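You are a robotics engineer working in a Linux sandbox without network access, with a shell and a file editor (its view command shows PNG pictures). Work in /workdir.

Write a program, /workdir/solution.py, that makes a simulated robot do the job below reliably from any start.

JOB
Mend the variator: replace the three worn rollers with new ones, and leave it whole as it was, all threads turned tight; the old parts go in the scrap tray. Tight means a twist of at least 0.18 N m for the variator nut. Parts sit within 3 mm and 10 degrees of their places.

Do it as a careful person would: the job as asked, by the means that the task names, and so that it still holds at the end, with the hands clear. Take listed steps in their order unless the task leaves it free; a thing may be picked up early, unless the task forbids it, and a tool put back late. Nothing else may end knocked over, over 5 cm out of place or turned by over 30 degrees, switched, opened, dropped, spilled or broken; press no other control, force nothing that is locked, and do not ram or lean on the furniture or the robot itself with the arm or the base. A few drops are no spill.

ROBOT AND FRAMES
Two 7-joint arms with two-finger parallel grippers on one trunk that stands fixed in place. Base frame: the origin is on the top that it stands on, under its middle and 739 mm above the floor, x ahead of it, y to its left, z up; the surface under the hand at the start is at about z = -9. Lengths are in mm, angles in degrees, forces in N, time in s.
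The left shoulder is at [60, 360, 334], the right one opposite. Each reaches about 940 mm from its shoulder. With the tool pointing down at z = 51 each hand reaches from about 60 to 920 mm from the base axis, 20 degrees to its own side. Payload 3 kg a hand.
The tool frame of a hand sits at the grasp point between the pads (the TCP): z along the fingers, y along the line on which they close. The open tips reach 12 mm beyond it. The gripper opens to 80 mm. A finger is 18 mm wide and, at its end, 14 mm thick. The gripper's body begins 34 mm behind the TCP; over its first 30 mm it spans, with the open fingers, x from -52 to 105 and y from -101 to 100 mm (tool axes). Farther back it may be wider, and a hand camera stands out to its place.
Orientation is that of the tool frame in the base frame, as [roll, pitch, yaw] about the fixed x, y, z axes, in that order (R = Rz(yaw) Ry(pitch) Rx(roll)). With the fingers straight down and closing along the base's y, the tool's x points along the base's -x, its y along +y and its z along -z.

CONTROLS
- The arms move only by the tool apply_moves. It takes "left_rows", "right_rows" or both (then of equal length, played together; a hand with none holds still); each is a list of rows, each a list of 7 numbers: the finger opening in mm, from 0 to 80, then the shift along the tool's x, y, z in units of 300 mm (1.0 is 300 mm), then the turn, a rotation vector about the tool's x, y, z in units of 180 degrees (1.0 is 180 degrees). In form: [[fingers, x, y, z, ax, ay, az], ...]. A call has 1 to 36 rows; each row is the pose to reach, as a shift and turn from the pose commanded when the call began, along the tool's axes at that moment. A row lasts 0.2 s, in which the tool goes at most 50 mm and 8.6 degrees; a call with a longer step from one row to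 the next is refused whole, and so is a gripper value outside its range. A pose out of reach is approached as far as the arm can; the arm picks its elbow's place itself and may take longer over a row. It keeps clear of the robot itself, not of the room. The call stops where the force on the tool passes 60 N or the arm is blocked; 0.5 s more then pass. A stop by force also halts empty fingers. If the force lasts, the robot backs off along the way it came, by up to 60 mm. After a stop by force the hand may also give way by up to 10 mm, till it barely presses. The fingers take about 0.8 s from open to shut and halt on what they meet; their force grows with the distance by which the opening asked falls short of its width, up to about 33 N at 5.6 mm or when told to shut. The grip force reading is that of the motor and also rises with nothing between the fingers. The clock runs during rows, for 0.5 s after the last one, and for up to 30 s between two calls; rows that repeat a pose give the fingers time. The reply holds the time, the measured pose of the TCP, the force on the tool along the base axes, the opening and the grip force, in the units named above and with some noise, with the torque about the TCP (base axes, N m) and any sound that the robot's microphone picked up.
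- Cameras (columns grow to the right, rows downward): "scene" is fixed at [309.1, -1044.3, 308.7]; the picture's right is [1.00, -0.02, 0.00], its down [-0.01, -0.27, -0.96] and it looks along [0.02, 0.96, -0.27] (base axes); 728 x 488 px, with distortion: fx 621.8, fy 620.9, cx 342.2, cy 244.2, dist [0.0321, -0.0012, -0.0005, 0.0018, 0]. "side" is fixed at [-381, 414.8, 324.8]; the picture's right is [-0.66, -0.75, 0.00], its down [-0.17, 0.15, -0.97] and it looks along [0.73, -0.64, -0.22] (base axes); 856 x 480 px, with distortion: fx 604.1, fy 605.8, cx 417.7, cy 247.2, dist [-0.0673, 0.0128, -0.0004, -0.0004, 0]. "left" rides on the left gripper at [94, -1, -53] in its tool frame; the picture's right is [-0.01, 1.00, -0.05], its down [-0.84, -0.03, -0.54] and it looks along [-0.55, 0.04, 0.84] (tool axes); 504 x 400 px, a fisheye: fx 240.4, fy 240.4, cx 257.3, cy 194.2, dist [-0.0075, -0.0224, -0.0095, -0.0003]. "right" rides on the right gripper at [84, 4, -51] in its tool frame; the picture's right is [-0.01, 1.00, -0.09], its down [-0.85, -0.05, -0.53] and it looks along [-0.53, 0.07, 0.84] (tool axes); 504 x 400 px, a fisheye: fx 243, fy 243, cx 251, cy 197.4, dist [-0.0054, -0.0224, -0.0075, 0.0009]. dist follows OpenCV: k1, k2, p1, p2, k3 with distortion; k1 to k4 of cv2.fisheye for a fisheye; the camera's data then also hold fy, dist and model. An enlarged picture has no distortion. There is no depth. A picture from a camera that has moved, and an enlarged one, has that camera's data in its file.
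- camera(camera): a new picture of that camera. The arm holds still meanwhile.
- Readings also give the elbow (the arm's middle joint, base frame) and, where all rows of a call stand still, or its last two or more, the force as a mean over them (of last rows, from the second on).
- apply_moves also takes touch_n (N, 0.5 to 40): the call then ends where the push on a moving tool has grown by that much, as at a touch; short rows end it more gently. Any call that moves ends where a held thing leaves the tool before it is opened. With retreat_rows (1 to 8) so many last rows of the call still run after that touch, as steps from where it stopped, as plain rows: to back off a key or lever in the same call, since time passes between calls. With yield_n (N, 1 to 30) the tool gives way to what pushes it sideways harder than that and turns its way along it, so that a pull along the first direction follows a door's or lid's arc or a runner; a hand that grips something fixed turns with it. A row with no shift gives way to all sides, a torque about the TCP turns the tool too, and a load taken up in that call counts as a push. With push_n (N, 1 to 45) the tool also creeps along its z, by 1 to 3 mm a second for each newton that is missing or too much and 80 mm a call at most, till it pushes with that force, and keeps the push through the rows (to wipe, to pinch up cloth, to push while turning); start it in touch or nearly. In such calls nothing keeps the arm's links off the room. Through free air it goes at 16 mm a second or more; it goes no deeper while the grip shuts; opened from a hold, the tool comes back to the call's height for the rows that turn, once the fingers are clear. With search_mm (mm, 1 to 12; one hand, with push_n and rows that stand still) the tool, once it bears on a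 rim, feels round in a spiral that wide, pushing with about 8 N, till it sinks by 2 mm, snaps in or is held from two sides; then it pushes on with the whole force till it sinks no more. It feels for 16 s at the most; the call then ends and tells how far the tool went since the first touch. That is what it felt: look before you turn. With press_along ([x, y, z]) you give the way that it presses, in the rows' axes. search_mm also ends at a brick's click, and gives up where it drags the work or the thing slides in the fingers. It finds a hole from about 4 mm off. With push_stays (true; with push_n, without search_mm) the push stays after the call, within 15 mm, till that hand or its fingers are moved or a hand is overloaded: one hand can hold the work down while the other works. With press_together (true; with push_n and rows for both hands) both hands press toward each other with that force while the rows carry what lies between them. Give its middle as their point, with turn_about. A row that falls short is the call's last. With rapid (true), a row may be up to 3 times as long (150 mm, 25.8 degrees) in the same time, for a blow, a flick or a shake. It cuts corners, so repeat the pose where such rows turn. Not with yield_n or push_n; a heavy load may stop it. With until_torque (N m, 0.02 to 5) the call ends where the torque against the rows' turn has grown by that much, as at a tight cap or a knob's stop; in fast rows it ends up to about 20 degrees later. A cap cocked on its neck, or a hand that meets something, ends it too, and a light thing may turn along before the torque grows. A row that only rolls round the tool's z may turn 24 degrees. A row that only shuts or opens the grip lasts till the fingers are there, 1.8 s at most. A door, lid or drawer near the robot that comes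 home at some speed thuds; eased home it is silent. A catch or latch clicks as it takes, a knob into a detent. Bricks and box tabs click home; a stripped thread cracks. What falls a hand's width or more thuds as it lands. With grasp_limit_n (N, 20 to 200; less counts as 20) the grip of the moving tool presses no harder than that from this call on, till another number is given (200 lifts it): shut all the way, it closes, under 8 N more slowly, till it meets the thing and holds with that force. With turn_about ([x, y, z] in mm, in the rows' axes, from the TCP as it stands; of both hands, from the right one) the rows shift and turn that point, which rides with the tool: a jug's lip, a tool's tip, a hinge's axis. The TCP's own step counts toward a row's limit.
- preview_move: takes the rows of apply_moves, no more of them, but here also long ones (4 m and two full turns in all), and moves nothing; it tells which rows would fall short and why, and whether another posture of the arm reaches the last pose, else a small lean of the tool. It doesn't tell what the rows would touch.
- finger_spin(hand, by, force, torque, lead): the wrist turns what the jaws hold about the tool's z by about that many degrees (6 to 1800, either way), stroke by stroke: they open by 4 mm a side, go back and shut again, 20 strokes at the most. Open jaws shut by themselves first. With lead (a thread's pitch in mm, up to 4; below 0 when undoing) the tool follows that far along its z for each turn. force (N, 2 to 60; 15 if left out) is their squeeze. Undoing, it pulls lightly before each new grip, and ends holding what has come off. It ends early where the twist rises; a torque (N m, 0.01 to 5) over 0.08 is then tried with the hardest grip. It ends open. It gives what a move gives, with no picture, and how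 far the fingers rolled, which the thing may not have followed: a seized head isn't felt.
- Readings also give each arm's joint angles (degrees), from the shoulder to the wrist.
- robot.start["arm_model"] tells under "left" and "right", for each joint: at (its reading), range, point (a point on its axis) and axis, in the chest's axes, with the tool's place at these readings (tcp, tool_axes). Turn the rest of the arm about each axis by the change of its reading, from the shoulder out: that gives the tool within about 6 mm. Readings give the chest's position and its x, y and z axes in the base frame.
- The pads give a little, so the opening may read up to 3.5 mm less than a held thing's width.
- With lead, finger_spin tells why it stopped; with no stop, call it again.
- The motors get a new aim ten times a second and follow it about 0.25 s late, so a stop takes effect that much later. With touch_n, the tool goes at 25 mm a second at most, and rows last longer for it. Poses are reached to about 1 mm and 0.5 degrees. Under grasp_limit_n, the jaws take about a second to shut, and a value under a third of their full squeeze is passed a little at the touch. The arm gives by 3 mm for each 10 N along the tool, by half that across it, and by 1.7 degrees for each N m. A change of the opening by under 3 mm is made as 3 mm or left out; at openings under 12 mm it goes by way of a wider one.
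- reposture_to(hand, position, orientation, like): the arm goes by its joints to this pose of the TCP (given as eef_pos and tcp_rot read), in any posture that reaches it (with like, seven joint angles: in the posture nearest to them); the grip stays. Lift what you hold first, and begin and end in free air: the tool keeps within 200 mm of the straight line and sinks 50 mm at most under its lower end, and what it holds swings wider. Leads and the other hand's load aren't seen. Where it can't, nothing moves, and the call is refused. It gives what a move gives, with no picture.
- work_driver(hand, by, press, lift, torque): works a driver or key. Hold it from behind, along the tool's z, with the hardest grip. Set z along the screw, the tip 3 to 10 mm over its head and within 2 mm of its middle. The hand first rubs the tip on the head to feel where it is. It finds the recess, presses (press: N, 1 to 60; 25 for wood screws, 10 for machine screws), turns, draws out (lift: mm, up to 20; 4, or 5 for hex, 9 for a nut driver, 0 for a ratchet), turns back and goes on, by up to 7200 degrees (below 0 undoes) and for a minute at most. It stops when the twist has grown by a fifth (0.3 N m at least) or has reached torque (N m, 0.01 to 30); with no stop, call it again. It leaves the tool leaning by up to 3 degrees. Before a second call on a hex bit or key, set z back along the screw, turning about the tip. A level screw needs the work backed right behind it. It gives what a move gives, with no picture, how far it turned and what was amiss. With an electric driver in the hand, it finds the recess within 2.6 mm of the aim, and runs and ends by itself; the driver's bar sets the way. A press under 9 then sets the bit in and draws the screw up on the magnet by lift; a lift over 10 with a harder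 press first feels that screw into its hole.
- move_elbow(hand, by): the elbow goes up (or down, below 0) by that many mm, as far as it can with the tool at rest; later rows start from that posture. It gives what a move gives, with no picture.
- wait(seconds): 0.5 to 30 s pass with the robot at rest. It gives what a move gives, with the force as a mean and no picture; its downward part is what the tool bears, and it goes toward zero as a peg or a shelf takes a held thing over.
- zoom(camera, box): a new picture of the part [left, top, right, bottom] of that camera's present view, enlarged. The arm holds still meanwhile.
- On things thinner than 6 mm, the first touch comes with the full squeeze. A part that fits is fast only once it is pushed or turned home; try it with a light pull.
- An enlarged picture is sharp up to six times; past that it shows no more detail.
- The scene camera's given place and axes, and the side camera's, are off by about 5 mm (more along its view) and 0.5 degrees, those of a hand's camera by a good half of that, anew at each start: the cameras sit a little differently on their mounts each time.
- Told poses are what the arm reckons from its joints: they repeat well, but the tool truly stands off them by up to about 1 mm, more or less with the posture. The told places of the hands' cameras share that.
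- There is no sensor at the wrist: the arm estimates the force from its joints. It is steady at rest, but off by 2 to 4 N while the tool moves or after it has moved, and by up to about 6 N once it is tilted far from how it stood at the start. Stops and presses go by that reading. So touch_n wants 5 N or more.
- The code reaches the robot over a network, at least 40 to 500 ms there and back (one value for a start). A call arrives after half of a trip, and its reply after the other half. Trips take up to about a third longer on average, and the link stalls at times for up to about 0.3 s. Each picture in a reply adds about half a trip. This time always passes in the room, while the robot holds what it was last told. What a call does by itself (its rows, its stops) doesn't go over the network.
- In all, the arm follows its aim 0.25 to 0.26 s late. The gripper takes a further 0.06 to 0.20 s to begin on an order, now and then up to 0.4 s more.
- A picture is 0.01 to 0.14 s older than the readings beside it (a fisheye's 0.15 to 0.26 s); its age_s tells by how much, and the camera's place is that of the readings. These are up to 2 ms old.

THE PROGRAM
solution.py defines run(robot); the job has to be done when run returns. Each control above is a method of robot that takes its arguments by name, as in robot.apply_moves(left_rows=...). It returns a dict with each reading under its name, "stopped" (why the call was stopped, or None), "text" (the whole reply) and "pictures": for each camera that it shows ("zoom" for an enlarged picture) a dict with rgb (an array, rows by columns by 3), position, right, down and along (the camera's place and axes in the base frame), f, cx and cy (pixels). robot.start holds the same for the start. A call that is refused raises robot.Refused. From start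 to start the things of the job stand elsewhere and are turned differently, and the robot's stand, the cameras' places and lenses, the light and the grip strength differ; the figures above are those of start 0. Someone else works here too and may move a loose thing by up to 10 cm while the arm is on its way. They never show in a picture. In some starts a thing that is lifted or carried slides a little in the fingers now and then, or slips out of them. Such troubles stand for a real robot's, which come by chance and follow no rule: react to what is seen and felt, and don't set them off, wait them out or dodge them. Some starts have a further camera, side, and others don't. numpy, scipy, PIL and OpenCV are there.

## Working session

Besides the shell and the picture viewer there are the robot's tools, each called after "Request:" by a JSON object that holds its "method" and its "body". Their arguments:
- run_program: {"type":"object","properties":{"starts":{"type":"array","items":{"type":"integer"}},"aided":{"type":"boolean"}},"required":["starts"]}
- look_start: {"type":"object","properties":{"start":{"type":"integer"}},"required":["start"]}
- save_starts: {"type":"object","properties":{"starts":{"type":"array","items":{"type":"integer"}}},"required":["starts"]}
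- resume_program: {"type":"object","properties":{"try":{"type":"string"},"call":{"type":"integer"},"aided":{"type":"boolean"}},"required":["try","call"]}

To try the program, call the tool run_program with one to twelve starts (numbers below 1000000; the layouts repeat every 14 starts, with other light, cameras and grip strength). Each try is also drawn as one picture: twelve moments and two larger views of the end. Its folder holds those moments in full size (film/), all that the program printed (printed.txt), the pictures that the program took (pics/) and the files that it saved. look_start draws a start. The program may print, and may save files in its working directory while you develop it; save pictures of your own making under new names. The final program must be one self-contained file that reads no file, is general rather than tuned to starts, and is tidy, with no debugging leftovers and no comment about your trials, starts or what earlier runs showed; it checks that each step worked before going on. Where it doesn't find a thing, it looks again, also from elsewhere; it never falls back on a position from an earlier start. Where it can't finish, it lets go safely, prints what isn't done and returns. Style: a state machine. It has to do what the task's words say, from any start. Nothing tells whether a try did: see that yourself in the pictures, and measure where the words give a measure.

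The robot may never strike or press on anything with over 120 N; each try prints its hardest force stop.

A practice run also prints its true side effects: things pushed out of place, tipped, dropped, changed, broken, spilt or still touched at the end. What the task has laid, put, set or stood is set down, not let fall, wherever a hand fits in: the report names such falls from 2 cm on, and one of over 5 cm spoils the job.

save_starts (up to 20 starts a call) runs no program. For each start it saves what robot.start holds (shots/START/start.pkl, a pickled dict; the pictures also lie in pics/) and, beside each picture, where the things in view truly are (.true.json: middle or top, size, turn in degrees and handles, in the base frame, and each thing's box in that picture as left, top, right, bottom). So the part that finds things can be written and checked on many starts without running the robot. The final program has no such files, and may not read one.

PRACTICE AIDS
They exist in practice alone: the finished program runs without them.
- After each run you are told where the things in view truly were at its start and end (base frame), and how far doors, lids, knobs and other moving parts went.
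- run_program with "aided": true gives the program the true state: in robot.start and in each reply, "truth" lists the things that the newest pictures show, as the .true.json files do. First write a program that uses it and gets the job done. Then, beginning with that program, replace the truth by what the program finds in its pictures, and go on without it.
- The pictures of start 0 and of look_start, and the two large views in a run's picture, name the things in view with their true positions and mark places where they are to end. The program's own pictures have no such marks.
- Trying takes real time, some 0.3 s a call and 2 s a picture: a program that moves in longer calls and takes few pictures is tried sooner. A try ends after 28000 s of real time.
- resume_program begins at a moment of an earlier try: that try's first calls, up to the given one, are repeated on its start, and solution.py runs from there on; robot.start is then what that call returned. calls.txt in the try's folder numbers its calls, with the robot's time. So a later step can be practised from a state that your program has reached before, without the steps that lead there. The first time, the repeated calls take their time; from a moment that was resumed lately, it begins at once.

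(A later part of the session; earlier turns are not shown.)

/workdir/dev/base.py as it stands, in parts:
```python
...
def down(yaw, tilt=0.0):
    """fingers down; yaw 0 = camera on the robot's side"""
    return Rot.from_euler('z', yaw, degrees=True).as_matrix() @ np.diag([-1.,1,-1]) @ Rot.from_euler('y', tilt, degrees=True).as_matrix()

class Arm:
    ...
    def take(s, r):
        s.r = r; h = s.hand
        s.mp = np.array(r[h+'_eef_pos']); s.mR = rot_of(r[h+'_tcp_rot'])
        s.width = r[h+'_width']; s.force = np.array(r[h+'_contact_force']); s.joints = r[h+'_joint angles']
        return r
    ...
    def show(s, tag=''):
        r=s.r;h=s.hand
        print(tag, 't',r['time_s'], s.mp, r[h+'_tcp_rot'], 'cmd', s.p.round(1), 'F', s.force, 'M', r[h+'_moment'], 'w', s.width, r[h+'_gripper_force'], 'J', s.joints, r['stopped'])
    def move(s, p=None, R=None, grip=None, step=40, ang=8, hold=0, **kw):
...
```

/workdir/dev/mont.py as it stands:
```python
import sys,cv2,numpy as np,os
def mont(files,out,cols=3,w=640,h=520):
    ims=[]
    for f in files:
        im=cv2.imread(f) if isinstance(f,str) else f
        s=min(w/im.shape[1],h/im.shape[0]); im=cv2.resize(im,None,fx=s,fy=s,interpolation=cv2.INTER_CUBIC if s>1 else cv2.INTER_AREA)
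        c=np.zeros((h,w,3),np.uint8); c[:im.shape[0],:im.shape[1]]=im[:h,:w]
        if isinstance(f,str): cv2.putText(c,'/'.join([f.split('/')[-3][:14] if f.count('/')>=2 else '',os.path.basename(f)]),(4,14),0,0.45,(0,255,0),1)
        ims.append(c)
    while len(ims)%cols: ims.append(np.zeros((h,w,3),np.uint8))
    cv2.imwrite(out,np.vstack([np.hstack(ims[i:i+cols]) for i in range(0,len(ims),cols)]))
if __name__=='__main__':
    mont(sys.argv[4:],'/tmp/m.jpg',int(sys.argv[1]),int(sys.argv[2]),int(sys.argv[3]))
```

View /tmp/m.jpg

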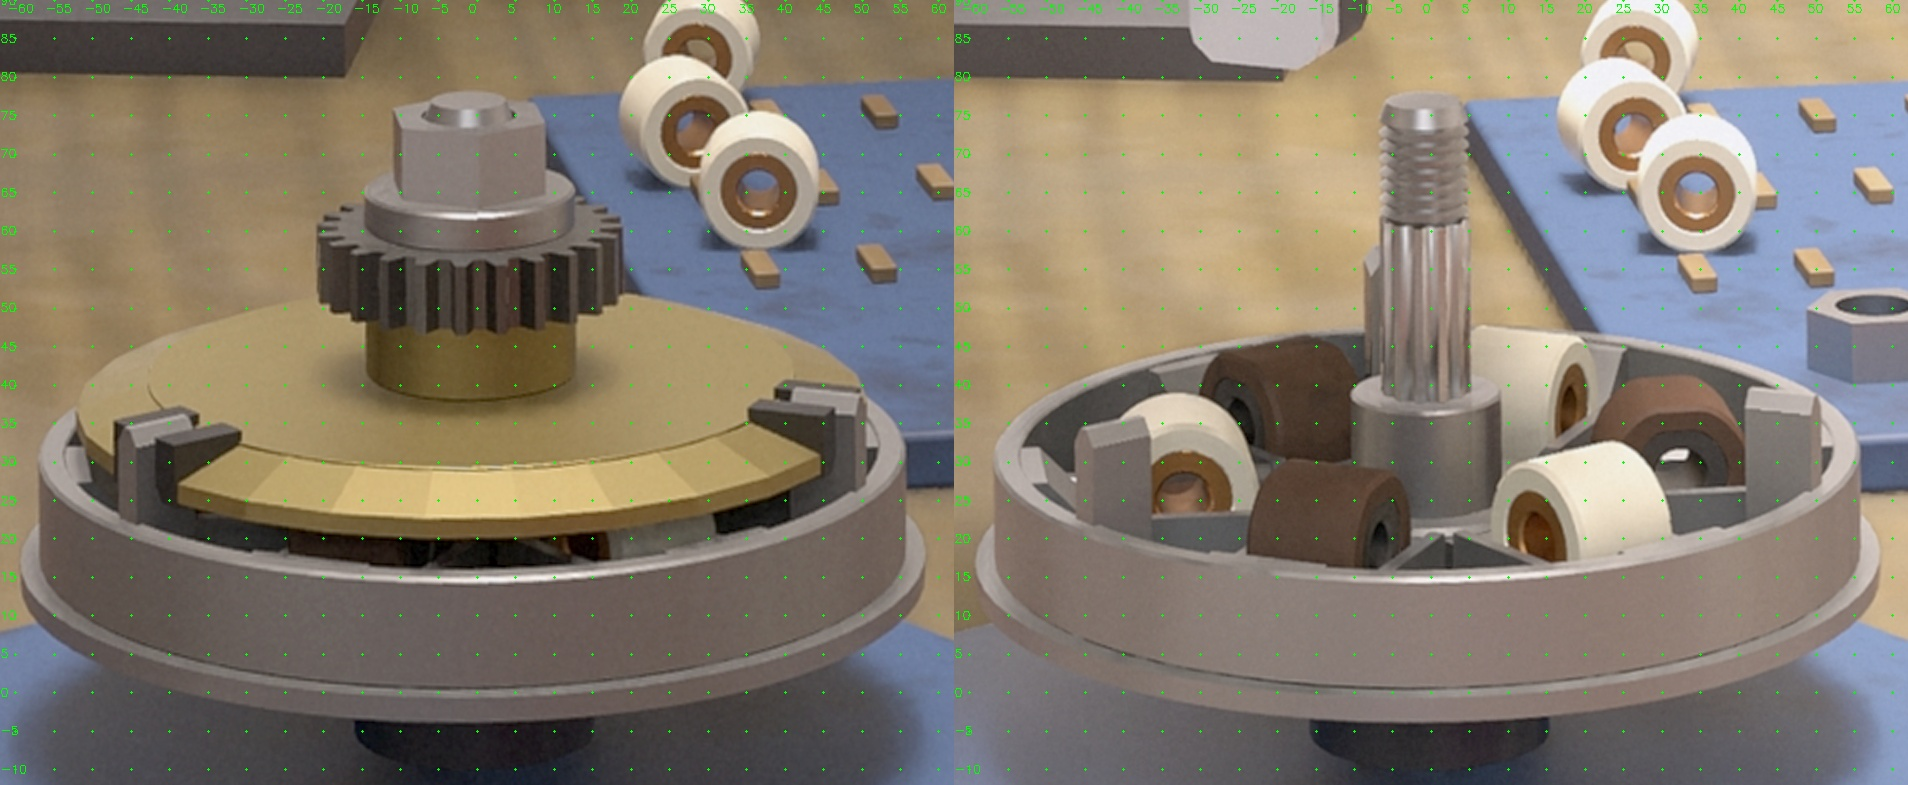

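View /tmp/m1.jpg

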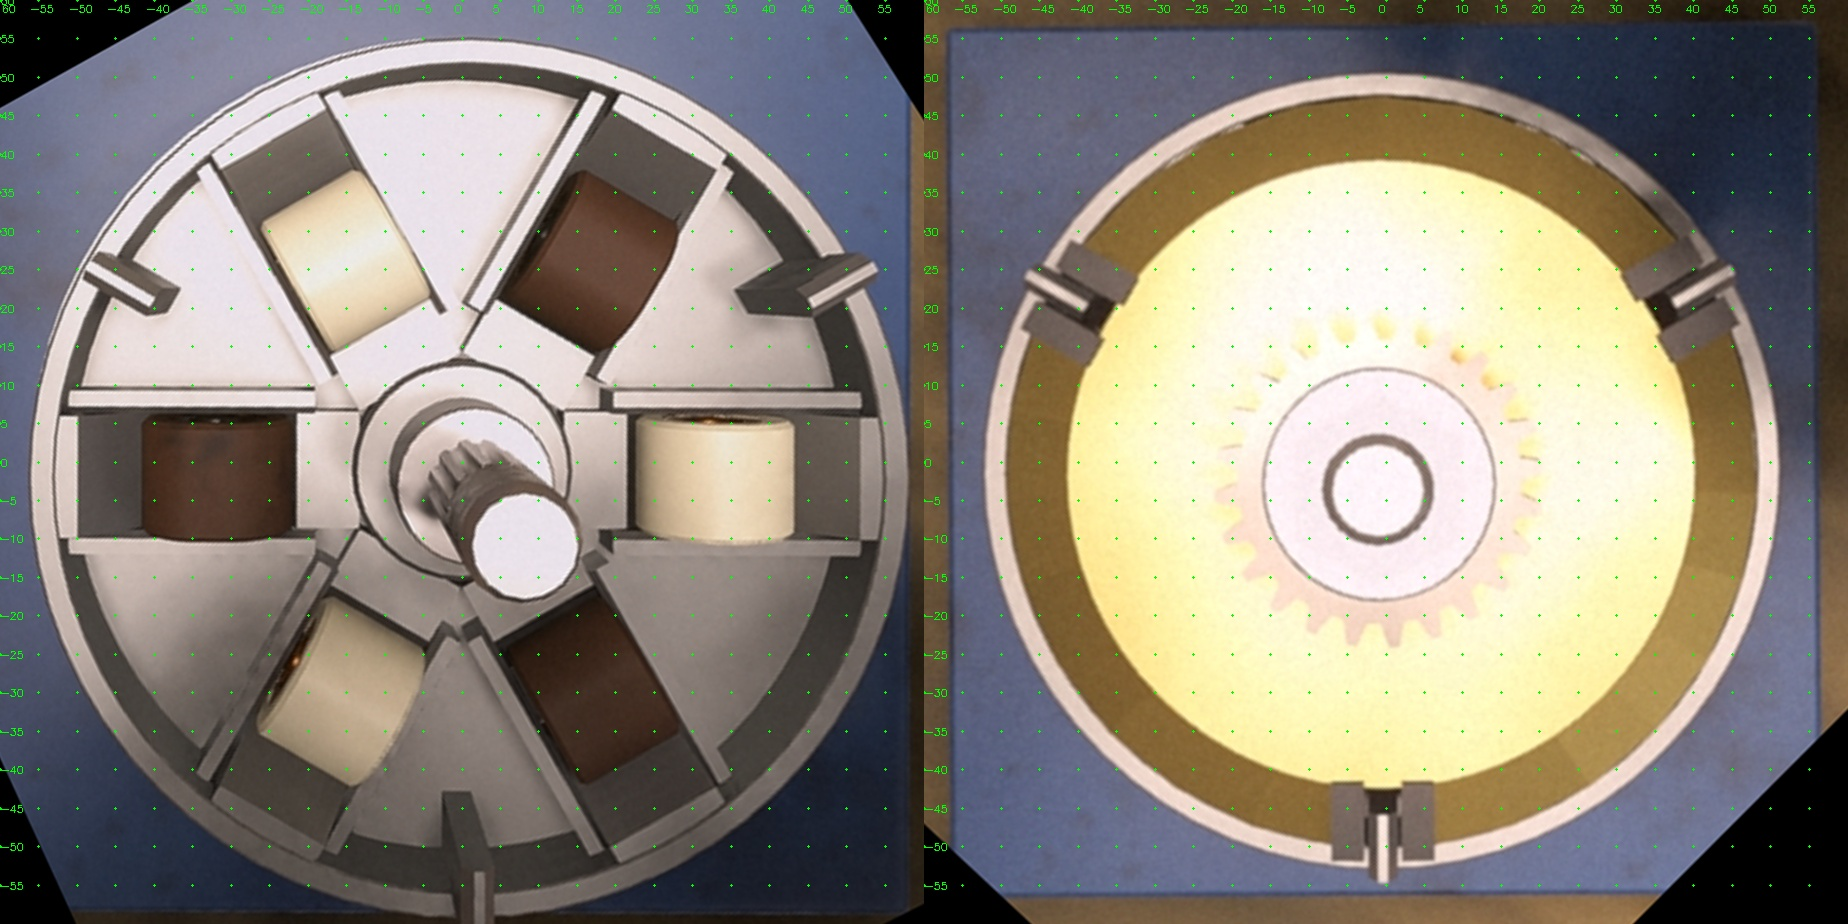

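```bash
cd /workdir
cat dev/base.py > solution.py; cat >> solution.py <<'E'
import time
def run(robot):
    L, Rr = Arm(robot,'left'), Arm(robot,'right')
    pics=[]; t0=time.time()
    def zoom(c,b):
        r=L.take(robot.zoom(camera=c,box=b)); pics.append((r['pictures']['zoom'],L.mp,L.mR,L.width)); return r
    def tr(r,*names):
        print('   TRUTH',[(t['name'][:6],t.get('centre'),t.get('yaw'),t.get('tilt')) for t in r['truth'] if any(n in t['name'] for n in names) and t['centre'][1]<0])
    x,y=222.8,-126.8
    phi=13; u=np.array([math.cos(math.radians(phi)),math.sin(math.radians(phi)),0]); C=np.array([x,y,0])
    R=down(phi-180)
    L.move(C+u*29+[0,0,110],R,grip=18); L.show('arrive')
    for i in range(4): L.take(robot.wait(seconds=0.5)); L.show('wait')
    for u0,w in ((29,18),(31.3,18),(27,18),(29.5,21),(33,19),(30,24)):
        L.move(C+u*u0+[0,0,70],R,grip=30); L.move(grip=w,hold=2); L.show('above')
        r=L.move(C+u*u0+[0,0,42],step=1,touch_n=5); L.show(f'u0 {u0} w {w}')
        tr(zoom('left',[190,190,320,320]),'roller','pulley')
        if u0==29: zoom('scene',[225,190,345,290])
        L.move(L.p+[0,0,20],step=5)
    print(time.time()-t0)
    def prev(A,p,R):
        d=A.R.T@(np.array(p)-A.p); rv=Rot.from_matrix(A.R.T@R).as_rotvec(degrees=True)
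        r=robot.preview_move(**{A.hand+'_rows':[[80,*map(float,d/300),*map(float,rv/180)]]})
        print(A.hand,p,{k:v for k,v in r.items() if k not in('truth',)})
    prev(Rr,[217,-245,60],down(90)); prev(Rr,[217,-245,60],down(-120)); prev(Rr,[251,305,20],down(-120)); prev(Rr,[113,121,20],down(-170));
    prev(L,[380,-460,20],down(-160)); prev(L,[380,-460,20],down(-70,-40)); prev(L,[197,239,20],down(-170)); prev(L,[197,239,20],down(-170,-30)); prev(L,[113,121,20],down(-170))
    pickle.dump(pics,open('pics.pkl','wb'))
E
```

```text
(no output)
```

Request:
{"method": "resume_program", "body": {"try": "runs/004_start0", "call": 87, "aided": true}}

```text
start 0: the program crashed; ended at 290 s after 9 calls; force stops 1, the hardest at 96 N; side effects: va ramp is still touched; picture: runs/005_start0/film.png
truly, at the start (base frame, mm): variator pulley middle [221.0, -129.0, 37.0], turned -48.0 degrees; cream roller middle [242.0, -152.0, 35.0], turned -48.0 degrees; cream roller middle [243.0, 121.0, 9.0], turned -177.0 degrees; cream roller middle [227.0, 211.0, 9.0], turned -3.0 degrees; cream roller middle [228.0, 159.0, 9.0], turned -160.0 degrees; ramp plate middle [221.0, -129.0, 50.0], turned -48.0 degrees; starter gear middle [221.0, -129.0, 63.0], turned -48.0 degrees; thick washer middle [221.0, -129.0, 69.0], turned -48.0 degrees; variator nut middle [221.0, -129.0, 76.0], turned -48.0 degrees; worn roller middle [211.0, -159.0, 35.0], turned -108.0 degrees; scrap tray top [370.0, -458.0, -6.0], turned -103.0 degrees; red towel middle [646.0, -456.0, 11.0], its own corners [[659.0, -456.0, -8.0], [536.0, -414.0, -6.0], [621.0, -529.0, -5.0], [717.0, -460.0, -9.0]], 20% lying open; variator leaflet middle [610.0, -95.0, 118.0], turned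 -78.0 degrees; scrap tray middle [370.0, -458.0, 7.0], turned -103.0 degrees; black rag middle [530.0, 188.0, 8.0], its own corners [[580.0, 234.0, 3.0], [536.0, 219.0, -9.0], [564.0, 198.0, 15.0], [577.0, 185.0, -9.0]], 23% lying open; blue roller board middle [329.0, 138.0, 0.0], turned -76.0 degrees
truly, at the end (base frame, mm): variator pulley middle [244.0, -124.0, 37.0], turned -54.0 degrees; cream roller middle [262.0, -150.0, 35.0], turned -54.0 degrees; cream roller middle [243.0, 121.0, 9.0], turned -177.0 degrees; cream roller middle [256.0, -95.0, 35.0], turned 66.0 degrees; cream roller middle [227.0, 211.0, 9.0], turned -3.0 degrees; cream roller middle [212.0, -128.0, 35.0], turned -174.0 degrees; cream roller middle [228.0, 159.0, 9.0], turned -160.0 degrees; ramp plate middle [255.0, -126.0, 87.0], turned -101.0 degrees; starter gear middle [424.0, 89.0, 4.0], turned -47.0 degrees; thick washer middle [372.0, 107.0, 2.0], turned -47.0 degrees; variator nut middle [274.0, 52.0, 4.0], turned -77.0 degrees; worn roller middle [224.0, -99.0, 35.0], turned 126.0 degrees; worn roller middle [230.0, -153.0, 35.0], turned -114.0 degrees; worn roller middle [275.0, -121.0, 35.0], turned 6.0 degrees; scrap tray top [370.0, -458.0, -6.0], turned -103.0 degrees; red towel middle [646.0, -456.0, 11.0], its own corners [[659.0, -456.0, -8.0], [536.0, -414.0, -6.0], [621.0, -529.0, -5.0], [717.0, -460.0, -9.0]], 20% lying open
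arrive t 281.0 [ 251.5 -119.8  110.1] [-179.9, 0.0, 13.2] cmd [ 251.1 -120.3  110. ] F [ 0.7  1.  -4.5] M [-0.12, 0.16, 0.02] w 26.4 27.3 J [99.5, 19.5, -29.6, 133.6, 18.9, 30.7, -112.0] None
wait t 282.2 [ 251.4 -119.9  110.1] [-179.9, 0.0, 13.2] cmd [ 251.1 -120.3  110. ] F [ 0.7  1.  -4.3] M [-0.11, 0.16, 0.02] w 26.4 27.3 J [99.5, 19.6, -29.6, 133.6, 19.0, 30.7, -111.9] None
wait t 283.4 [ 251.5 -119.9  110.1] [-179.9, 0.0, 13.2] cmd [ 251.1 -120.3  110. ] F [ 0.6  0.9 -4.3] M [-0.11, 0.16, 0.02] w 26.4 27.3 J [99.5, 19.6, -29.6, 133.6, 19.0, 30.7, -111.9] None
wait t 284.6 [ 251.4 -119.9  110.1] [-179.9, 0.0, 13.2] cmd [ 251.1 -120.3  110. ] F [ 0.6  0.9 -4.4] M [-0.1, 0.15, 0.01] w 26.4 27.9 J [99.5, 19.6, -29.6, 133.6, 19.0, 30.7, -111.9] None
wait t 285.7 [ 251.4 -119.9  110.1] [-179.9, 0.0, 13.2] cmd [ 251.1 -120.3  110. ] F [ 0.6  1.  -4.3] M [-0.11, 0.15, 0.01] w 26.4 27.7 J [99.5, 19.6, -29.6, 133.6, 19.0, 30.7, -111.9] None
above t 288.4 [ 253.7 -125.7   97.7] [179.3, 0.7, 12.8] cmd [ 253.8 -125.6   97.7] F [-0.1  1.6  3.4] M [0.03, 0.17, -0.06] w 26.0 32.7 J [97.9, 22.0, -27.8, 132.4, 22.6, 29.3, -115.2] None
u0 29 w 18 t 290.0 [ 253.7 -126.    97.7] [179.3, 0.6, 12.8] cmd [ 253.7 -126.    97.7] F [1.3 1.2 0.3] M [-0.01, 0.24, -0.08] w 26.0 32.9 J [97.8, 22.0, -27.7, 132.3, 22.4, 29.2, -115.0] stopped in row 5 (left hand): the force on the tool changed by as much as was asked; the commanded pose now lies on the row's line, as far along as the tool got
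Traceback (most recent call last):
  File "solution.py", line 54, in run
    tr(zoom('left',[190,190,320,320]),'roller','pulley')
       ~~~~^^^^^^^^^^^^^^^^^^^^^^^^^^
  File "solution.py", line 43, in zoom
    r=L.take(robot.zoom(camera=c,box=b)); pics.append((r['pictures']['zoom'],L.mp,L.mR,L.width)); return r
  File "solution.py", line 17, in take
    s.mp = np.array(r[h+'_eef_pos']); s.mR = rot_of(r[h+'_tcp_rot'])
                    ~^^^^^^^^^^^^^^
KeyError: 'left_eef_pos'
```

```bash
cd /workdir; tail -2 runs/004_start0/calls.txt
sed -i 's/r=L.take(robot.zoom(camera=c,box=b))/r=robot.zoom(camera=c,box=b)/' solution.py
```

```text
112 316.6 s apply_moves
113 316.7 s zoom
```

Request:
{"method": "resume_program", "body": {"try": "runs/004_start0", "call": 113, "aided": true}}

```text
start 0: the program ran to its end; ended at 373 s after 45 calls; force stops 0; side effects: none; picture: runs/006_start0/film.png
truly, at the start (base frame, mm): variator pulley middle [221.0, -129.0, 37.0], turned -48.0 degrees; cream roller middle [242.0, -152.0, 35.0], turned -48.0 degrees; cream roller middle [243.0, 121.0, 9.0], turned -177.0 degrees; cream roller middle [227.0, 211.0, 9.0], turned -3.0 degrees; cream roller middle [228.0, 159.0, 9.0], turned -160.0 degrees; ramp plate middle [221.0, -129.0, 50.0], turned -48.0 degrees; starter gear middle [221.0, -129.0, 63.0], turned -48.0 degrees; thick washer middle [221.0, -129.0, 69.0], turned -48.0 degrees; variator nut middle [221.0, -129.0, 76.0], turned -48.0 degrees; worn roller middle [211.0, -159.0, 35.0], turned -108.0 degrees; scrap tray top [370.0, -458.0, -6.0], turned -103.0 degrees; red towel middle [646.0, -456.0, 11.0], its own corners [[659.0, -456.0, -8.0], [536.0, -414.0, -6.0], [621.0, -529.0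, -5.0], [717.0, -460.0, -9.0]], 20% lying open; variator leaflet middle [610.0, -95.0, 118.0], turned -78.0 degrees; scrap tray middle [370.0, -458.0, 7.0], turned -103.0 degrees; black rag middle [530.0, 188.0, 8.0], its own corners [[580.0, 234.0, 3.0], [536.0, 219.0, -9.0], [564.0, 198.0, 15.0], [577.0, 185.0, -9.0]], 23% lying open; blue roller board middle [329.0, 138.0, 0.0], turned -76.0 degrees
truly, at the end (base frame, mm): variator pulley middle [223.0, -127.0, 37.0], turned -47.0 degrees; cream roller middle [244.0, -150.0, 35.0], turned -47.0 degrees; cream roller middle [243.0, 121.0, 9.0], turned -177.0 degrees; cream roller middle [233.0, -96.0, 35.0], turned 73.0 degrees; cream roller middle [227.0, 211.0, 9.0], turned -3.0 degrees; cream roller middle [192.0, -134.0, 35.0], turned -167.0 degrees; cream roller middle [228.0, 159.0, 9.0], turned -160.0 degrees; ramp plate middle [370.0, -27.0, -1.0], turned -47.0 degrees; starter gear middle [424.0, 89.0, 4.0], turned -47.0 degrees; thick washer middle [372.0, 107.0, 2.0], turned -47.0 degrees; variator nut middle [274.0, 52.0, 4.0], turned -77.0 degrees; worn roller middle [201.0, -103.0, 35.0], turned 133.0 degrees; worn roller middle [213.0, -157.0, 35.0], turned -107.0 degrees; worn roller middle [254.0, -120.0, 35.0], turned 13.0 degrees; scrap tray top [370.0, -458.0, -6.0], turned -103.0 degrees; red towel middle [646.0, -456.0, 11.0], its own corners [[659.0, -456.0, -8.0], [536.0, -414.0, -6.0], [621.0, -529.0, -5.0], [717.0, -460.0, -9.0]], 20% lying open
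rees about the base axes)", 'right hand would fall short': "row 1 (row 1: the arm would meet the robot's body; short by 151.0 mm and 36.0 degrees; no clear posture reaches the last pose from here; it does with the tool turned by [11.0, 11.0, 0.0] degrees about the base axes)", 'pictures': {}}
right [217, -245, 60] {'stopped': None, 'text': 'right hand would fall short: row 1 (row 1: joint 4, 7 at its end (1 is at the shoulder); short by 148.0 mm and 46.0 degrees; no clear posture reaches the last pose from here; it does with the tool turned by [8.0, 13.0, 0.0] degrees about the base axes)', 'right hand would fall short': 'row 1 (row 1: joint 4, 7 at its end (1 is at the shoulder); short by 148.0 mm and 46.0 degrees; no clear posture reaches the last pose from here; it does with the tool turned by [8.0, 13.0, 0.0] degrees about the base axes)', 'pictures': {}}
right [251, 305, 20] {'stopped': None, 'text': 'right hand would fall short: row 1 (row 1: the arm would meet the other arm; short by 489.0 mm and 76.0 degrees; no clear posture reaches the last pose from here)', 'right hand would fall short': 'row 1 (row 1: the arm would meet the other arm; short by 489.0 mm and 76.0 degrees; no clear posture reaches the last pose from here)', 'pictures': {}}
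right [113, 121, 20] {'stopped': None, 'text': 'right hand would fall short: row 1 (row 1: the arm would meet the other arm; short by 433.0 mm and 108.0 degrees; another posture of the arm reaches the last pose)', 'right hand would fall short': 'row 1 (row 1: the arm would meet the other arm; short by 433.0 mm and 108.0 degrees; another posture of the arm reaches the last pose)', 'pictures': {}}
left [380, -460, 20] {'stopped': None, 'text': 'left hand would fall short: row 1 (row 1: the arm is stretched; short by 81.0 mm and 2.0 degrees; no clear posture reaches the last pose from here)', 'left hand would fall short': 'row 1 (row 1: the arm is stretched; short by 81.0 mm and 2.0 degrees; no clear posture reaches the last pose from here)', 'pictures': {}}
left [380, -460, 20] {'stopped': None, 'text': 'every row is in reach', 'every row is in reach': '', 'pictures': {}}
left [197, 239, 20] {'stopped': None, 'text': 'every row is in reach', 'every row is in reach': '', 'pictures': {}}
left [197, 239, 20] {'stopped': None, 'text': 'every row is in reach', 'every row is in reach': '', 'pictures': {}}
left [113, 121, 20] {'stopped': None, 'text': 'every row is in reach', 'every row is in reach': '', 'pictures': {}}
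```

```bash
cd /workdir; head -24 runs/006_start0/printed.txt | grep -v '^wait' | sed 's/ J \[.*\] / /; s/stopped in row.*/STOP/; s/\.0,/,/g' ; P=runs/006_start0/pics; F=($(ls $P/*zoom.png)); echo ${#F[@]}; python3 dev/mont.py 4 480 440 ${F[@]: -7}
```

```text
arrive t 319.3 [ 250.7 -120.5  110.5] [-179.9, -0.1, 12.9] cmd [ 251.1 -120.3  110. ] F [ 1.   1.2 -0.7] M [-0.04, 0.08, 0.05] w 17.4 0.1 None
above t 326.6 [ 250.3 -120.6   69.7] [-179.8, -0.1, 13.2] cmd [ 251.1 -120.3   70. ] F [ 0.9  1.5 -2. ] M [-0.07, 0.1, 0.08] w 17.4 0.1 None
u0 29 w 18 t 330.5 [ 250.9 -120.9   57. ] [-179.9, -0.1, 13.1] cmd [ 250.9 -120.9   57. ] F [ 0.   1.4 -0.5] M [-0.1, -0.03, 0.07] w 17.4 0.0 STOP
   TRUTH [('variat', [223, -127, 37.0], -47, 0), ('cream ', [244, -150, 35.0], -47, 90), ('cream ', [233, -96, 35.0], 73, 90), ('worn r', [201, -103, 35.0], 133, 90), ('worn r', [213, -157, 35.0], -107, 90), ('worn r', [254, -120, 35.0], 13, 90)]
above t 335.6 [ 252.5 -119.5   69.6] [-179.8, -0.1, 13.2] cmd [ 253.3 -119.8   70. ] F [ 0.6  0.8 -1.3] M [-0.19, 0.05, -0.01] w 17.4 0.0 None
u0 31.3 w 18 t 338.2 [ 252.8 -119.5   63. ] [-179.8, -0.1, 13.1] cmd [ 252.8 -119.5   63. ] F [1.3 1.8 0.3] M [-0.33, 0.16, 0.07] w 17.4 0.1 STOP
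   TRUTH [('variat', [223, -127, 37.0], -47, 0), ('cream ', [244, -150, 35.0], -47, 90), ('cream ', [233, -96, 35.0], 73, 90), ('cream ', [192, -134, 35.0], -167, 90), ('worn r', [201, -103, 35.0], 133, 90), ('worn r', [213, -157, 35.0], -107, 90), ('worn r', [254, -120, 35.0], 13, 90)]
above t 342.8 [ 249.5 -120.2   69.8] [179.8, 0.4, 12.6] cmd [ 249.1 -120.7   70. ] F [ 1.5  0.8 -0.8] M [-0.07, 0.24, -0.01] w 17.4 0.0 None
u0 27 w 18 t 346.7 [ 249.  -120.8   57. ] [179.8, 0.4, 12.6] cmd [ 249.  -120.8   57. ] F [0.2 2.6 2.9] M [-0.21, 0.19, 0.0] w 17.4 0.0 STOP
   TRUTH [('variat', [223, -127, 37.0], -47, 0), ('cream ', [244, -150, 35.0], -47, 90), ('cream ', [233, -96, 35.0], 73, 90), ('worn r', [201, -103, 35.0], 133, 90), ('worn r', [213, -157, 35.0], -107, 90), ('worn r', [254, -120, 35.0], 13, 90)]
above t 351.2 [ 251.7 -119.5   70.1] [-179.9, -0.2, 13.1] cmd [ 251.5 -120.2   70. ] F [ 1.   0.5 -1. ] M [0.03, 0.24, -0.03] w 21.4 0.1 None
u0 29.5 w 21 t 354.1 [ 251.7 -119.9   62.8] [-179.9, -0.2, 13.1] cmd [ 251.7 -119.9   62.8] F [ 1.6  0.1 -1.4] M [0.11, 0.27, 0.0] w 21.4 0.1 STOP
   TRUTH [('variat', [223, -127, 37.0], -47, 0), ('cream ', [244, -150, 35.0], -47, 90), ('cream ', [233, -96, 35.0], 73, 90), ('cream ', [192, -134, 35.0], -167, 90), ('worn r', [213, -157, 35.0], -107, 90), ('worn r', [254, -120, 35.0], 13, 90)]
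above t 358.6 [ 255.  -119.3   69.7] [180, 0.2, 13.1] cmd [ 255.  -119.4   70. ] F [ 0.6  1.5 -0.8] M [-0.33, 0.1, -0.01] w 18.6 0.0 None
u0 33 w 19 t 361.5 [ 254.9 -119.5   62.9] [179.9, 0.2, 13.1] cmd [ 254.9 -119.5   62.9] F [ 0.5  1.  -0.1] M [-0.25, 0, -0.09] w 18.6 0.1 STOP
   TRUTH [('variat', [223, -127, 37.0], -47, 0), ('cream ', [244, -150, 35.0], -47, 90), ('cream ', [233, -96, 35.0], 73, 90), ('cream ', [192, -134, 35.0], -167, 90), ('worn r', [213, -157, 35.0], -107, 90), ('worn r', [254, -120, 35.0], 13, 90)]
above t 366.2 [ 251.9 -120.1   69.8] [180, 0.2, 13.1] cmd [ 252.  -120.1   70. ] F [ 0.3  1.8 -0.8] M [-0.26, 0.01, 0.0] w 23.6 0.1 None
u0 30 w 24 t 369.0 [ 252.1 -119.8   62.9] [179.9, 0.2, 13.1] cmd [ 252.1 -119.8   62.9] F [0.9 0.9 0.2] M [-0.19, 0.01, -0.01] w 23.6 0.1 STOP
   TRUTH [('variat', [223, -127, 37.0], -47, 0), ('cream ', [244, -150, 35.0], -47, 90), ('cream ', [233, -96, 35.0], 73, 90), ('cream ', [192, -134, 35.0], -167, 90), ('worn r', [201, -103, 35.0], 133, 90), ('worn r', [213, -157, 35.0], -107, 90), ('worn r', [254, -120, 35.0], 13, 90)]
59.8548948764801
8
```

View /tmp/m.jpg

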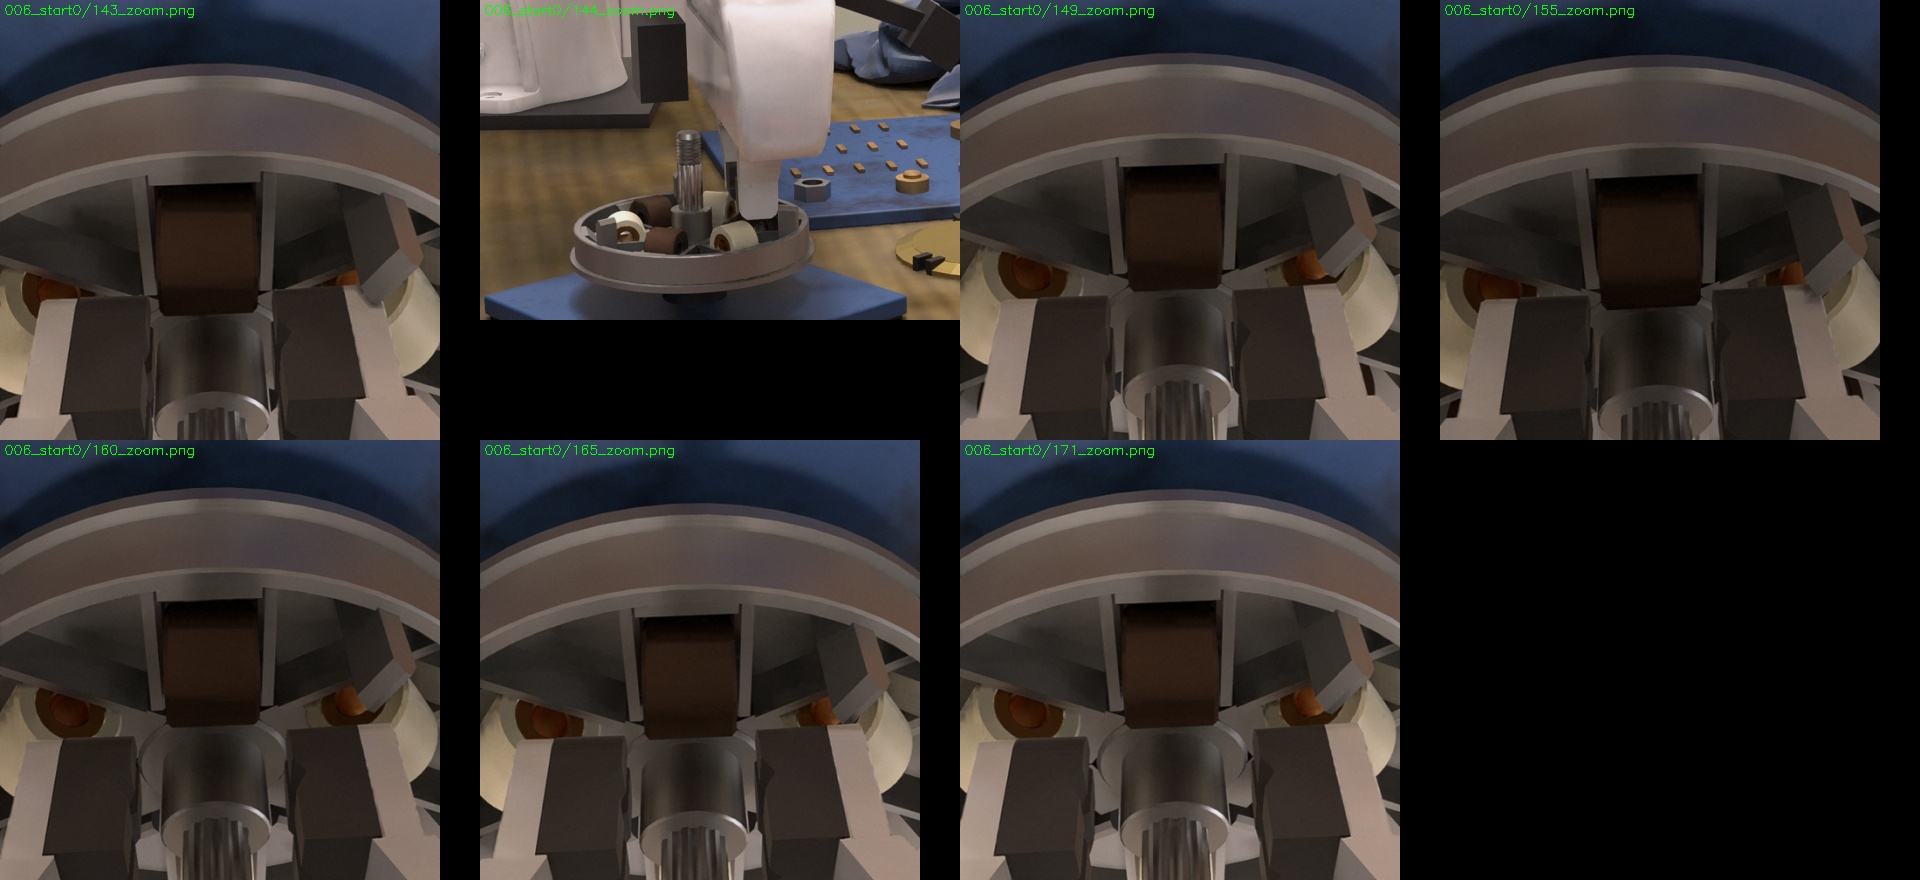

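```bash
cd /workdir
cat dev/base.py > solution.py; cat >> solution.py <<'E'
def run(robot):
    L, Rr = Arm(robot,'left'), Arm(robot,'right')
    pics=[]
    def zoom(c,b):
        r=robot.zoom(camera=c,box=b); pics.append((r['pictures']['zoom'],L.mp,L.mR,L.width)); return r
    def tr(r,*names):
        print('   TRUTH',[(t['name'][:6],t.get('centre'),t.get('yaw'),t.get('tilt')) for t in r['truth'] if any(n in t['name'] for n in names) and t['centre'][1]<0])
    x,y=222.8,-126.8
    phi=13; u=np.array([math.cos(math.radians(phi)),math.sin(math.radians(phi)),0]); C=np.array([x,y,0])
    R=down(phi,28); print(R[:,2])
    L.move([250,-120,130],down(-107),grip=18)
    L.move([250,-120,130],down(-47),grip=18)
    for u0 in (26.5,30.5,28.4):
        L.move(C+u*u0+[0,0,68],R,hold=2,step=15); L.show('above')
        if u0==28.4: zoom('left',[130,90,380,340])
        r=L.move(C+u*u0+[0,0,48],step=1,touch_n=5); L.show(f'u0 {u0}')
        if u0!=28.4: L.move(L.p+[0,0,10],step=5)
    L.move(L.p+[0,0,0.5]);  tr(zoom('left',[200,210,310,320]),'roller','pulley')
    L.move(grip=0,hold=3); L.show('grip'); tr(zoom('left',[200,210,310,320]),'worn')
    L.move(L.p+[0,0,30],step=4,hold=2); L.show('lift'); tr(zoom('left',[200,210,310,320]),'worn'); zoom('scene',[245,180,345,280])
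    L.move(L.p-[0,0,26],step=4,hold=2); L.move(grip=19,hold=3);  L.move(L.p+[0,0,30],step=4,hold=2); tr(zoom('left',[180,170,330,320]),'worn')
    L.move(L.p+[0,0,60]); 
    P=np.array([110+150,-15.])
    L.move([*P,150],down(-90),grip=18)
    for t,ro in ((0,0),(15,0),(28,0),(45,0),(-20,0),(0,15)):
        Rt=down(-90,t)@Rot.from_euler('x',ro,degrees=True).as_matrix()
        L.move([330,100,40],Rt); L.move([330,100,22],Rt,step=10)
        L.move([330,100,8],step=0.8,touch_n=5); L.show(f'tilt {t} {ro}')
    pickle.dump(pics,open('pics.pkl','wb'))
E
python3 - <<'E'
import numpy as np
d=np.array([330-329,100-138]); print(d@[0.242,-0.97],d@[0.97,0.242])
E
sed -i 's/\[330,100,/[335,88,/g; s/down(-90,t)/down(-166,t)/; s/L.move(\[\*P,150\],down(-90),grip=18)/L.move([*P,150],down(-90),grip=18); L.move([335,88,150],down(-166),grip=0)/' solution.py
```

```text
37.102 -8.225999999999999
```

Request:
{"method": "resume_program", "body": {"try": "runs/004_start0", "call": 113, "aided": true}}

```text
start 0: the program ran to its end; ended at 387 s after 43 calls; force stops 0; side effects: va board is still touched; picture: runs/007_start0/film.png
truly, at the start (base frame, mm): variator pulley middle [221.0, -129.0, 37.0], turned -48.0 degrees; cream roller middle [242.0, -152.0, 35.0], turned -48.0 degrees; cream roller middle [243.0, 121.0, 9.0], turned -177.0 degrees; cream roller middle [227.0, 211.0, 9.0], turned -3.0 degrees; cream roller middle [228.0, 159.0, 9.0], turned -160.0 degrees; ramp plate middle [221.0, -129.0, 50.0], turned -48.0 degrees; starter gear middle [221.0, -129.0, 63.0], turned -48.0 degrees; thick washer middle [221.0, -129.0, 69.0], turned -48.0 degrees; variator nut middle [221.0, -129.0, 76.0], turned -48.0 degrees; worn roller middle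 [211.0, -159.0, 35.0], turned -108.0 degrees; scrap tray top [370.0, -458.0, -6.0], turned -103.0 degrees; red towel middle [646.0, -456.0, 11.0], its own corners [[659.0, -456.0, -8.0], [536.0, -414.0, -6.0], [621.0, -529.0, -5.0], [717.0, -460.0, -9.0]], 20% lying open; variator leaflet middle [610.0, -95.0, 118.0], turned -78.0 degrees; scrap tray middle [370.0, -458.0, 7.0], turned -103.0 degrees; black rag middle [530.0, 188.0, 8.0], its own corners [[580.0, 234.0, 3.0], [536.0, 219.0, -9.0], [564.0, 198.0, 15.0], [577.0, 185.0, -9.0]], 23% lying open; blue roller board middle [329.0, 138.0, 0.0], turned -76.0 degrees
truly, at the end (base frame, mm): variator pulley middle [223.0, -127.0, 37.0], turned -47.0 degrees; cream roller middle [244.0, -150.0, 35.0], turned -47.0 degrees; cream roller middle [245.0, 121.0, 9.0], turned -177.0 degrees; cream roller middle [232.0, -96.0, 35.0], turned 73.0 degrees; cream roller middle [229.0, 211.0, 9.0], turned -2.0 degrees; cream roller middle [192.0, -134.0, 35.0], turned -167.0 degrees; cream roller middle [230.0, 159.0, 9.0], turned -160.0 degrees; ramp plate middle [370.0, -27.0, -1.0], turned -47.0 degrees; starter gear middle [427.0, 90.0, 3.0], turned -47.0 degrees; thick washer middle [375.0, 108.0, 2.0], turned -47.0 degrees; variator nut middle [284.0, 56.0, 4.0], turned -78.0 degrees; worn roller middle [201.0, -103.0, 35.0], turned 133.0 degrees; worn roller middle [213.0, -157.0, 35.0], turned -107.0 degrees; worn roller middle [253.0, -119.0, 35.0], turned 13.0 degrees; scrap tray top [370.0, -458.0, -6.0], turned -103.0 degrees; blue roller board middle [332.0, 139.0, 0.0], turned -76.0 degrees
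54.7] F [-0.3  1.3 -1.2] M [-0.12, -0.03, 0.13] w 13.3 33.0 J [58.5, 27.9, 4.3, 125.6, 39.8, 41.2, 41.7] None
   TRUTH [('worn r', [201.0, -103.0, 35.0], 133.0, 90), ('worn r', [213.0, -157.0, 35.0], -107.0, 90), ('worn r', [253.0, -119.0, 35.0], 13.0, 90)]
lift t 346.4 [ 250.5 -120.2   85.1] [-179.8, -27.8, -167.1] cmd [ 250.9 -120.8   84.7] F [ 0.2  2.3 -0.3] M [-0.27, 0.0, 0.09] w 13.3 32.8 J [58.6, 23.7, 3.9, 126.6, 38.1, 43.9, 44.0] None
   TRUTH [('worn r', [201.0, -103.0, 35.0], 133.0, 90), ('worn r', [213.0, -157.0, 35.0], -107.0, 90), ('worn r', [253.0, -120.0, 66.0], 13.0, 90)]
   TRUTH [('worn r', [201.0, -103.0, 35.0], 133.0, 90), ('worn r', [213.0, -157.0, 35.0], -107.0, 90), ('worn r', [253.0, -119.0, 35.0], 13.0, 90)]
tilt 0 0 t 366.0 [334.7  88.2  19.4] [179.8, -0.3, 13.9] cmd [334.7  88.2  19.4] F [-0.7  1.5 -0.9] M [-0.06, -0.01, 0.1] w 0.0 23.0 J [49.5, 20.2, -2.5, 155.4, 9.2, 4.2, -128.1] stopped in row 8 (left hand): the force on the tool changed by as much as was asked; the commanded pose now lies on the row's line, as far along as the tool got
tilt 15 0 t 369.6 [335.4  88.   21.2] [180.0, -14.9, 14.2] cmd [335.4  88.   21.2] F [0.6 0.1 0.5] M [-0.06, 0.05, 0.0] w 0.0 24.4 J [87.0, 26.2, -34.3, 158.4, -3.5, -5.6, -106.1] stopped in row 3 (left hand): the force on the tool changed by as much as was asked; the commanded pose now lies on the row's line, as far along as the tool got
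tilt 28 0 t 373.6 [335.5  88.6  19.9] [180.0, -28.0, 13.9] cmd [335.5  88.6  19.9] F [-1.4  1.8 -1.1] M [-0.16, -0.12, -0.02] w 0.0 23.6 J [110.5, 38.7, -46.7, 159.6, 4.3, -10.8, -99.0] stopped in row 6 (left hand): the force on the tool changed by as much as was asked; the commanded pose now lies on the row's line, as far along as the tool got
tilt 45 0 t 379.8 [334.4  87.8  21.2] [-179.9, -45.1, 13.7] cmd [335.  88.   8.] F [-1.6  0.5 -1.2] M [-0.08, -0.12, -0.05] w 0.0 23.2 J [129.9, 58.3, -65.7, 152.2, -64.4, -6.4, -23.0] None
tilt -20 0 t 383.0 [334.4  87.8  21.2] [-179.9, -45.1, 13.7] cmd [335.  88.   8.] F [-1.6  0.4 -1.2] M [-0.08, -0.12, -0.04] w 0.0 23.9 J [129.9, 58.3, -65.7, 152.2, -64.4, -6.4, -23.0] None
tilt 0 15 t 386.7 [324.9  84.2  25.7] [-167.5, -61.6, 14.5] cmd [324.9  84.2  25.7] F [-1.7  2.6  1.9] M [-0.21, 0.22, -0.31] w 0.0 23.2 J [125.3, 46.9, -50.4, 146.6, -49.0, 32.5, -30.6] stopped in row 3 (left hand): the force on the tool changed by as much as was asked; the commanded pose now lies on the row's line, as far along as the tool got
```

```bash
cd /workdir; head -9 runs/007_start0/printed.txt | sed 's/ J \[.*\] / /; s/stopped in row.*/STOP/; s/\.0,/,/g' ; P=runs/007_start0/pics; F=($(ls $P/*zoom.png)); echo ${#F[@]}; python3 dev/mont.py 4 480 400 ${F[@]: -6} $(ls runs/007_start0/film/* | tail -2)
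```

```text
[-0.45743904 -0.10560812 -0.88294759]
above t 323.8 [ 248.5 -120.7   67.9] [-179.9, -28.2, -167.0] cmd [ 248.6 -120.8   68. ] F [ 0.   1.1 -0.7] M [-0.13, -0.06, 0.1] w 17.4 0.1 None
u0 26.5 t 327.5 [ 249.  -121.    55.8] [-179.9, -28.2, -167.0] cmd [ 249.  -121.    55.8] F [1.8 1.7 0.3] M [-0.19, 0.12, 0.04] w 17.4 0.0 STOP
above t 329.9 [ 251.6 -119.5   68.2] [179.6, -28, -166.8] cmd [ 252.5 -119.9   68. ] F [ 1.   2.  -0.3] M [-0.16, 0.09, 0.0] w 17.4 0.0 None
u0 30.5 t 333.7 [ 251.6 -119.9   54. ] [179.6, -28, -166.8] cmd [ 251.6 -119.9   54. ] F [ 1.8  1.6 -0.3] M [-0.05, 0.16, 0.16] w 17.4 0.0 STOP
above t 336.2 [ 250.4 -120.5   67.9] [-179.9, -28.2, -167.0] cmd [ 250.5 -120.4   68. ] F [-0.2  0.7 -0.6] M [0.01, 0.09, 0.04] w 17.4 0.0 None
u0 28.4 t 340.7 [ 250.9 -120.8   54.2] [-179.9, -28.2, -167.0] cmd [ 250.9 -120.8   54.2] F [ 0.9  1.7 -1.5] M [-0.13, 0.15, 0.18] w 17.4 0.0 STOP
   TRUTH [('variat', [223, -127, 37.0], -47, 0), ('cream ', [244, -150, 35.0], -47, 90), ('cream ', [232, -96, 35.0], 73, 90), ('cream ', [192, -134, 35.0], -167, 90), ('worn r', [201, -103, 35.0], 133, 90), ('worn r', [213, -157, 35.0], -107, 90), ('worn r', [254, -120, 35.0], 13, 90)]
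grip t 343.5 [ 250.7 -120.    54.9] [-179.8, -27.8, -167.1] cmd [ 250.9 -120.8   54.7] F [-0.3  1.3 -1.2] M [-0.12, -0.03, 0.13] w 13.3 33.0 None
7
```

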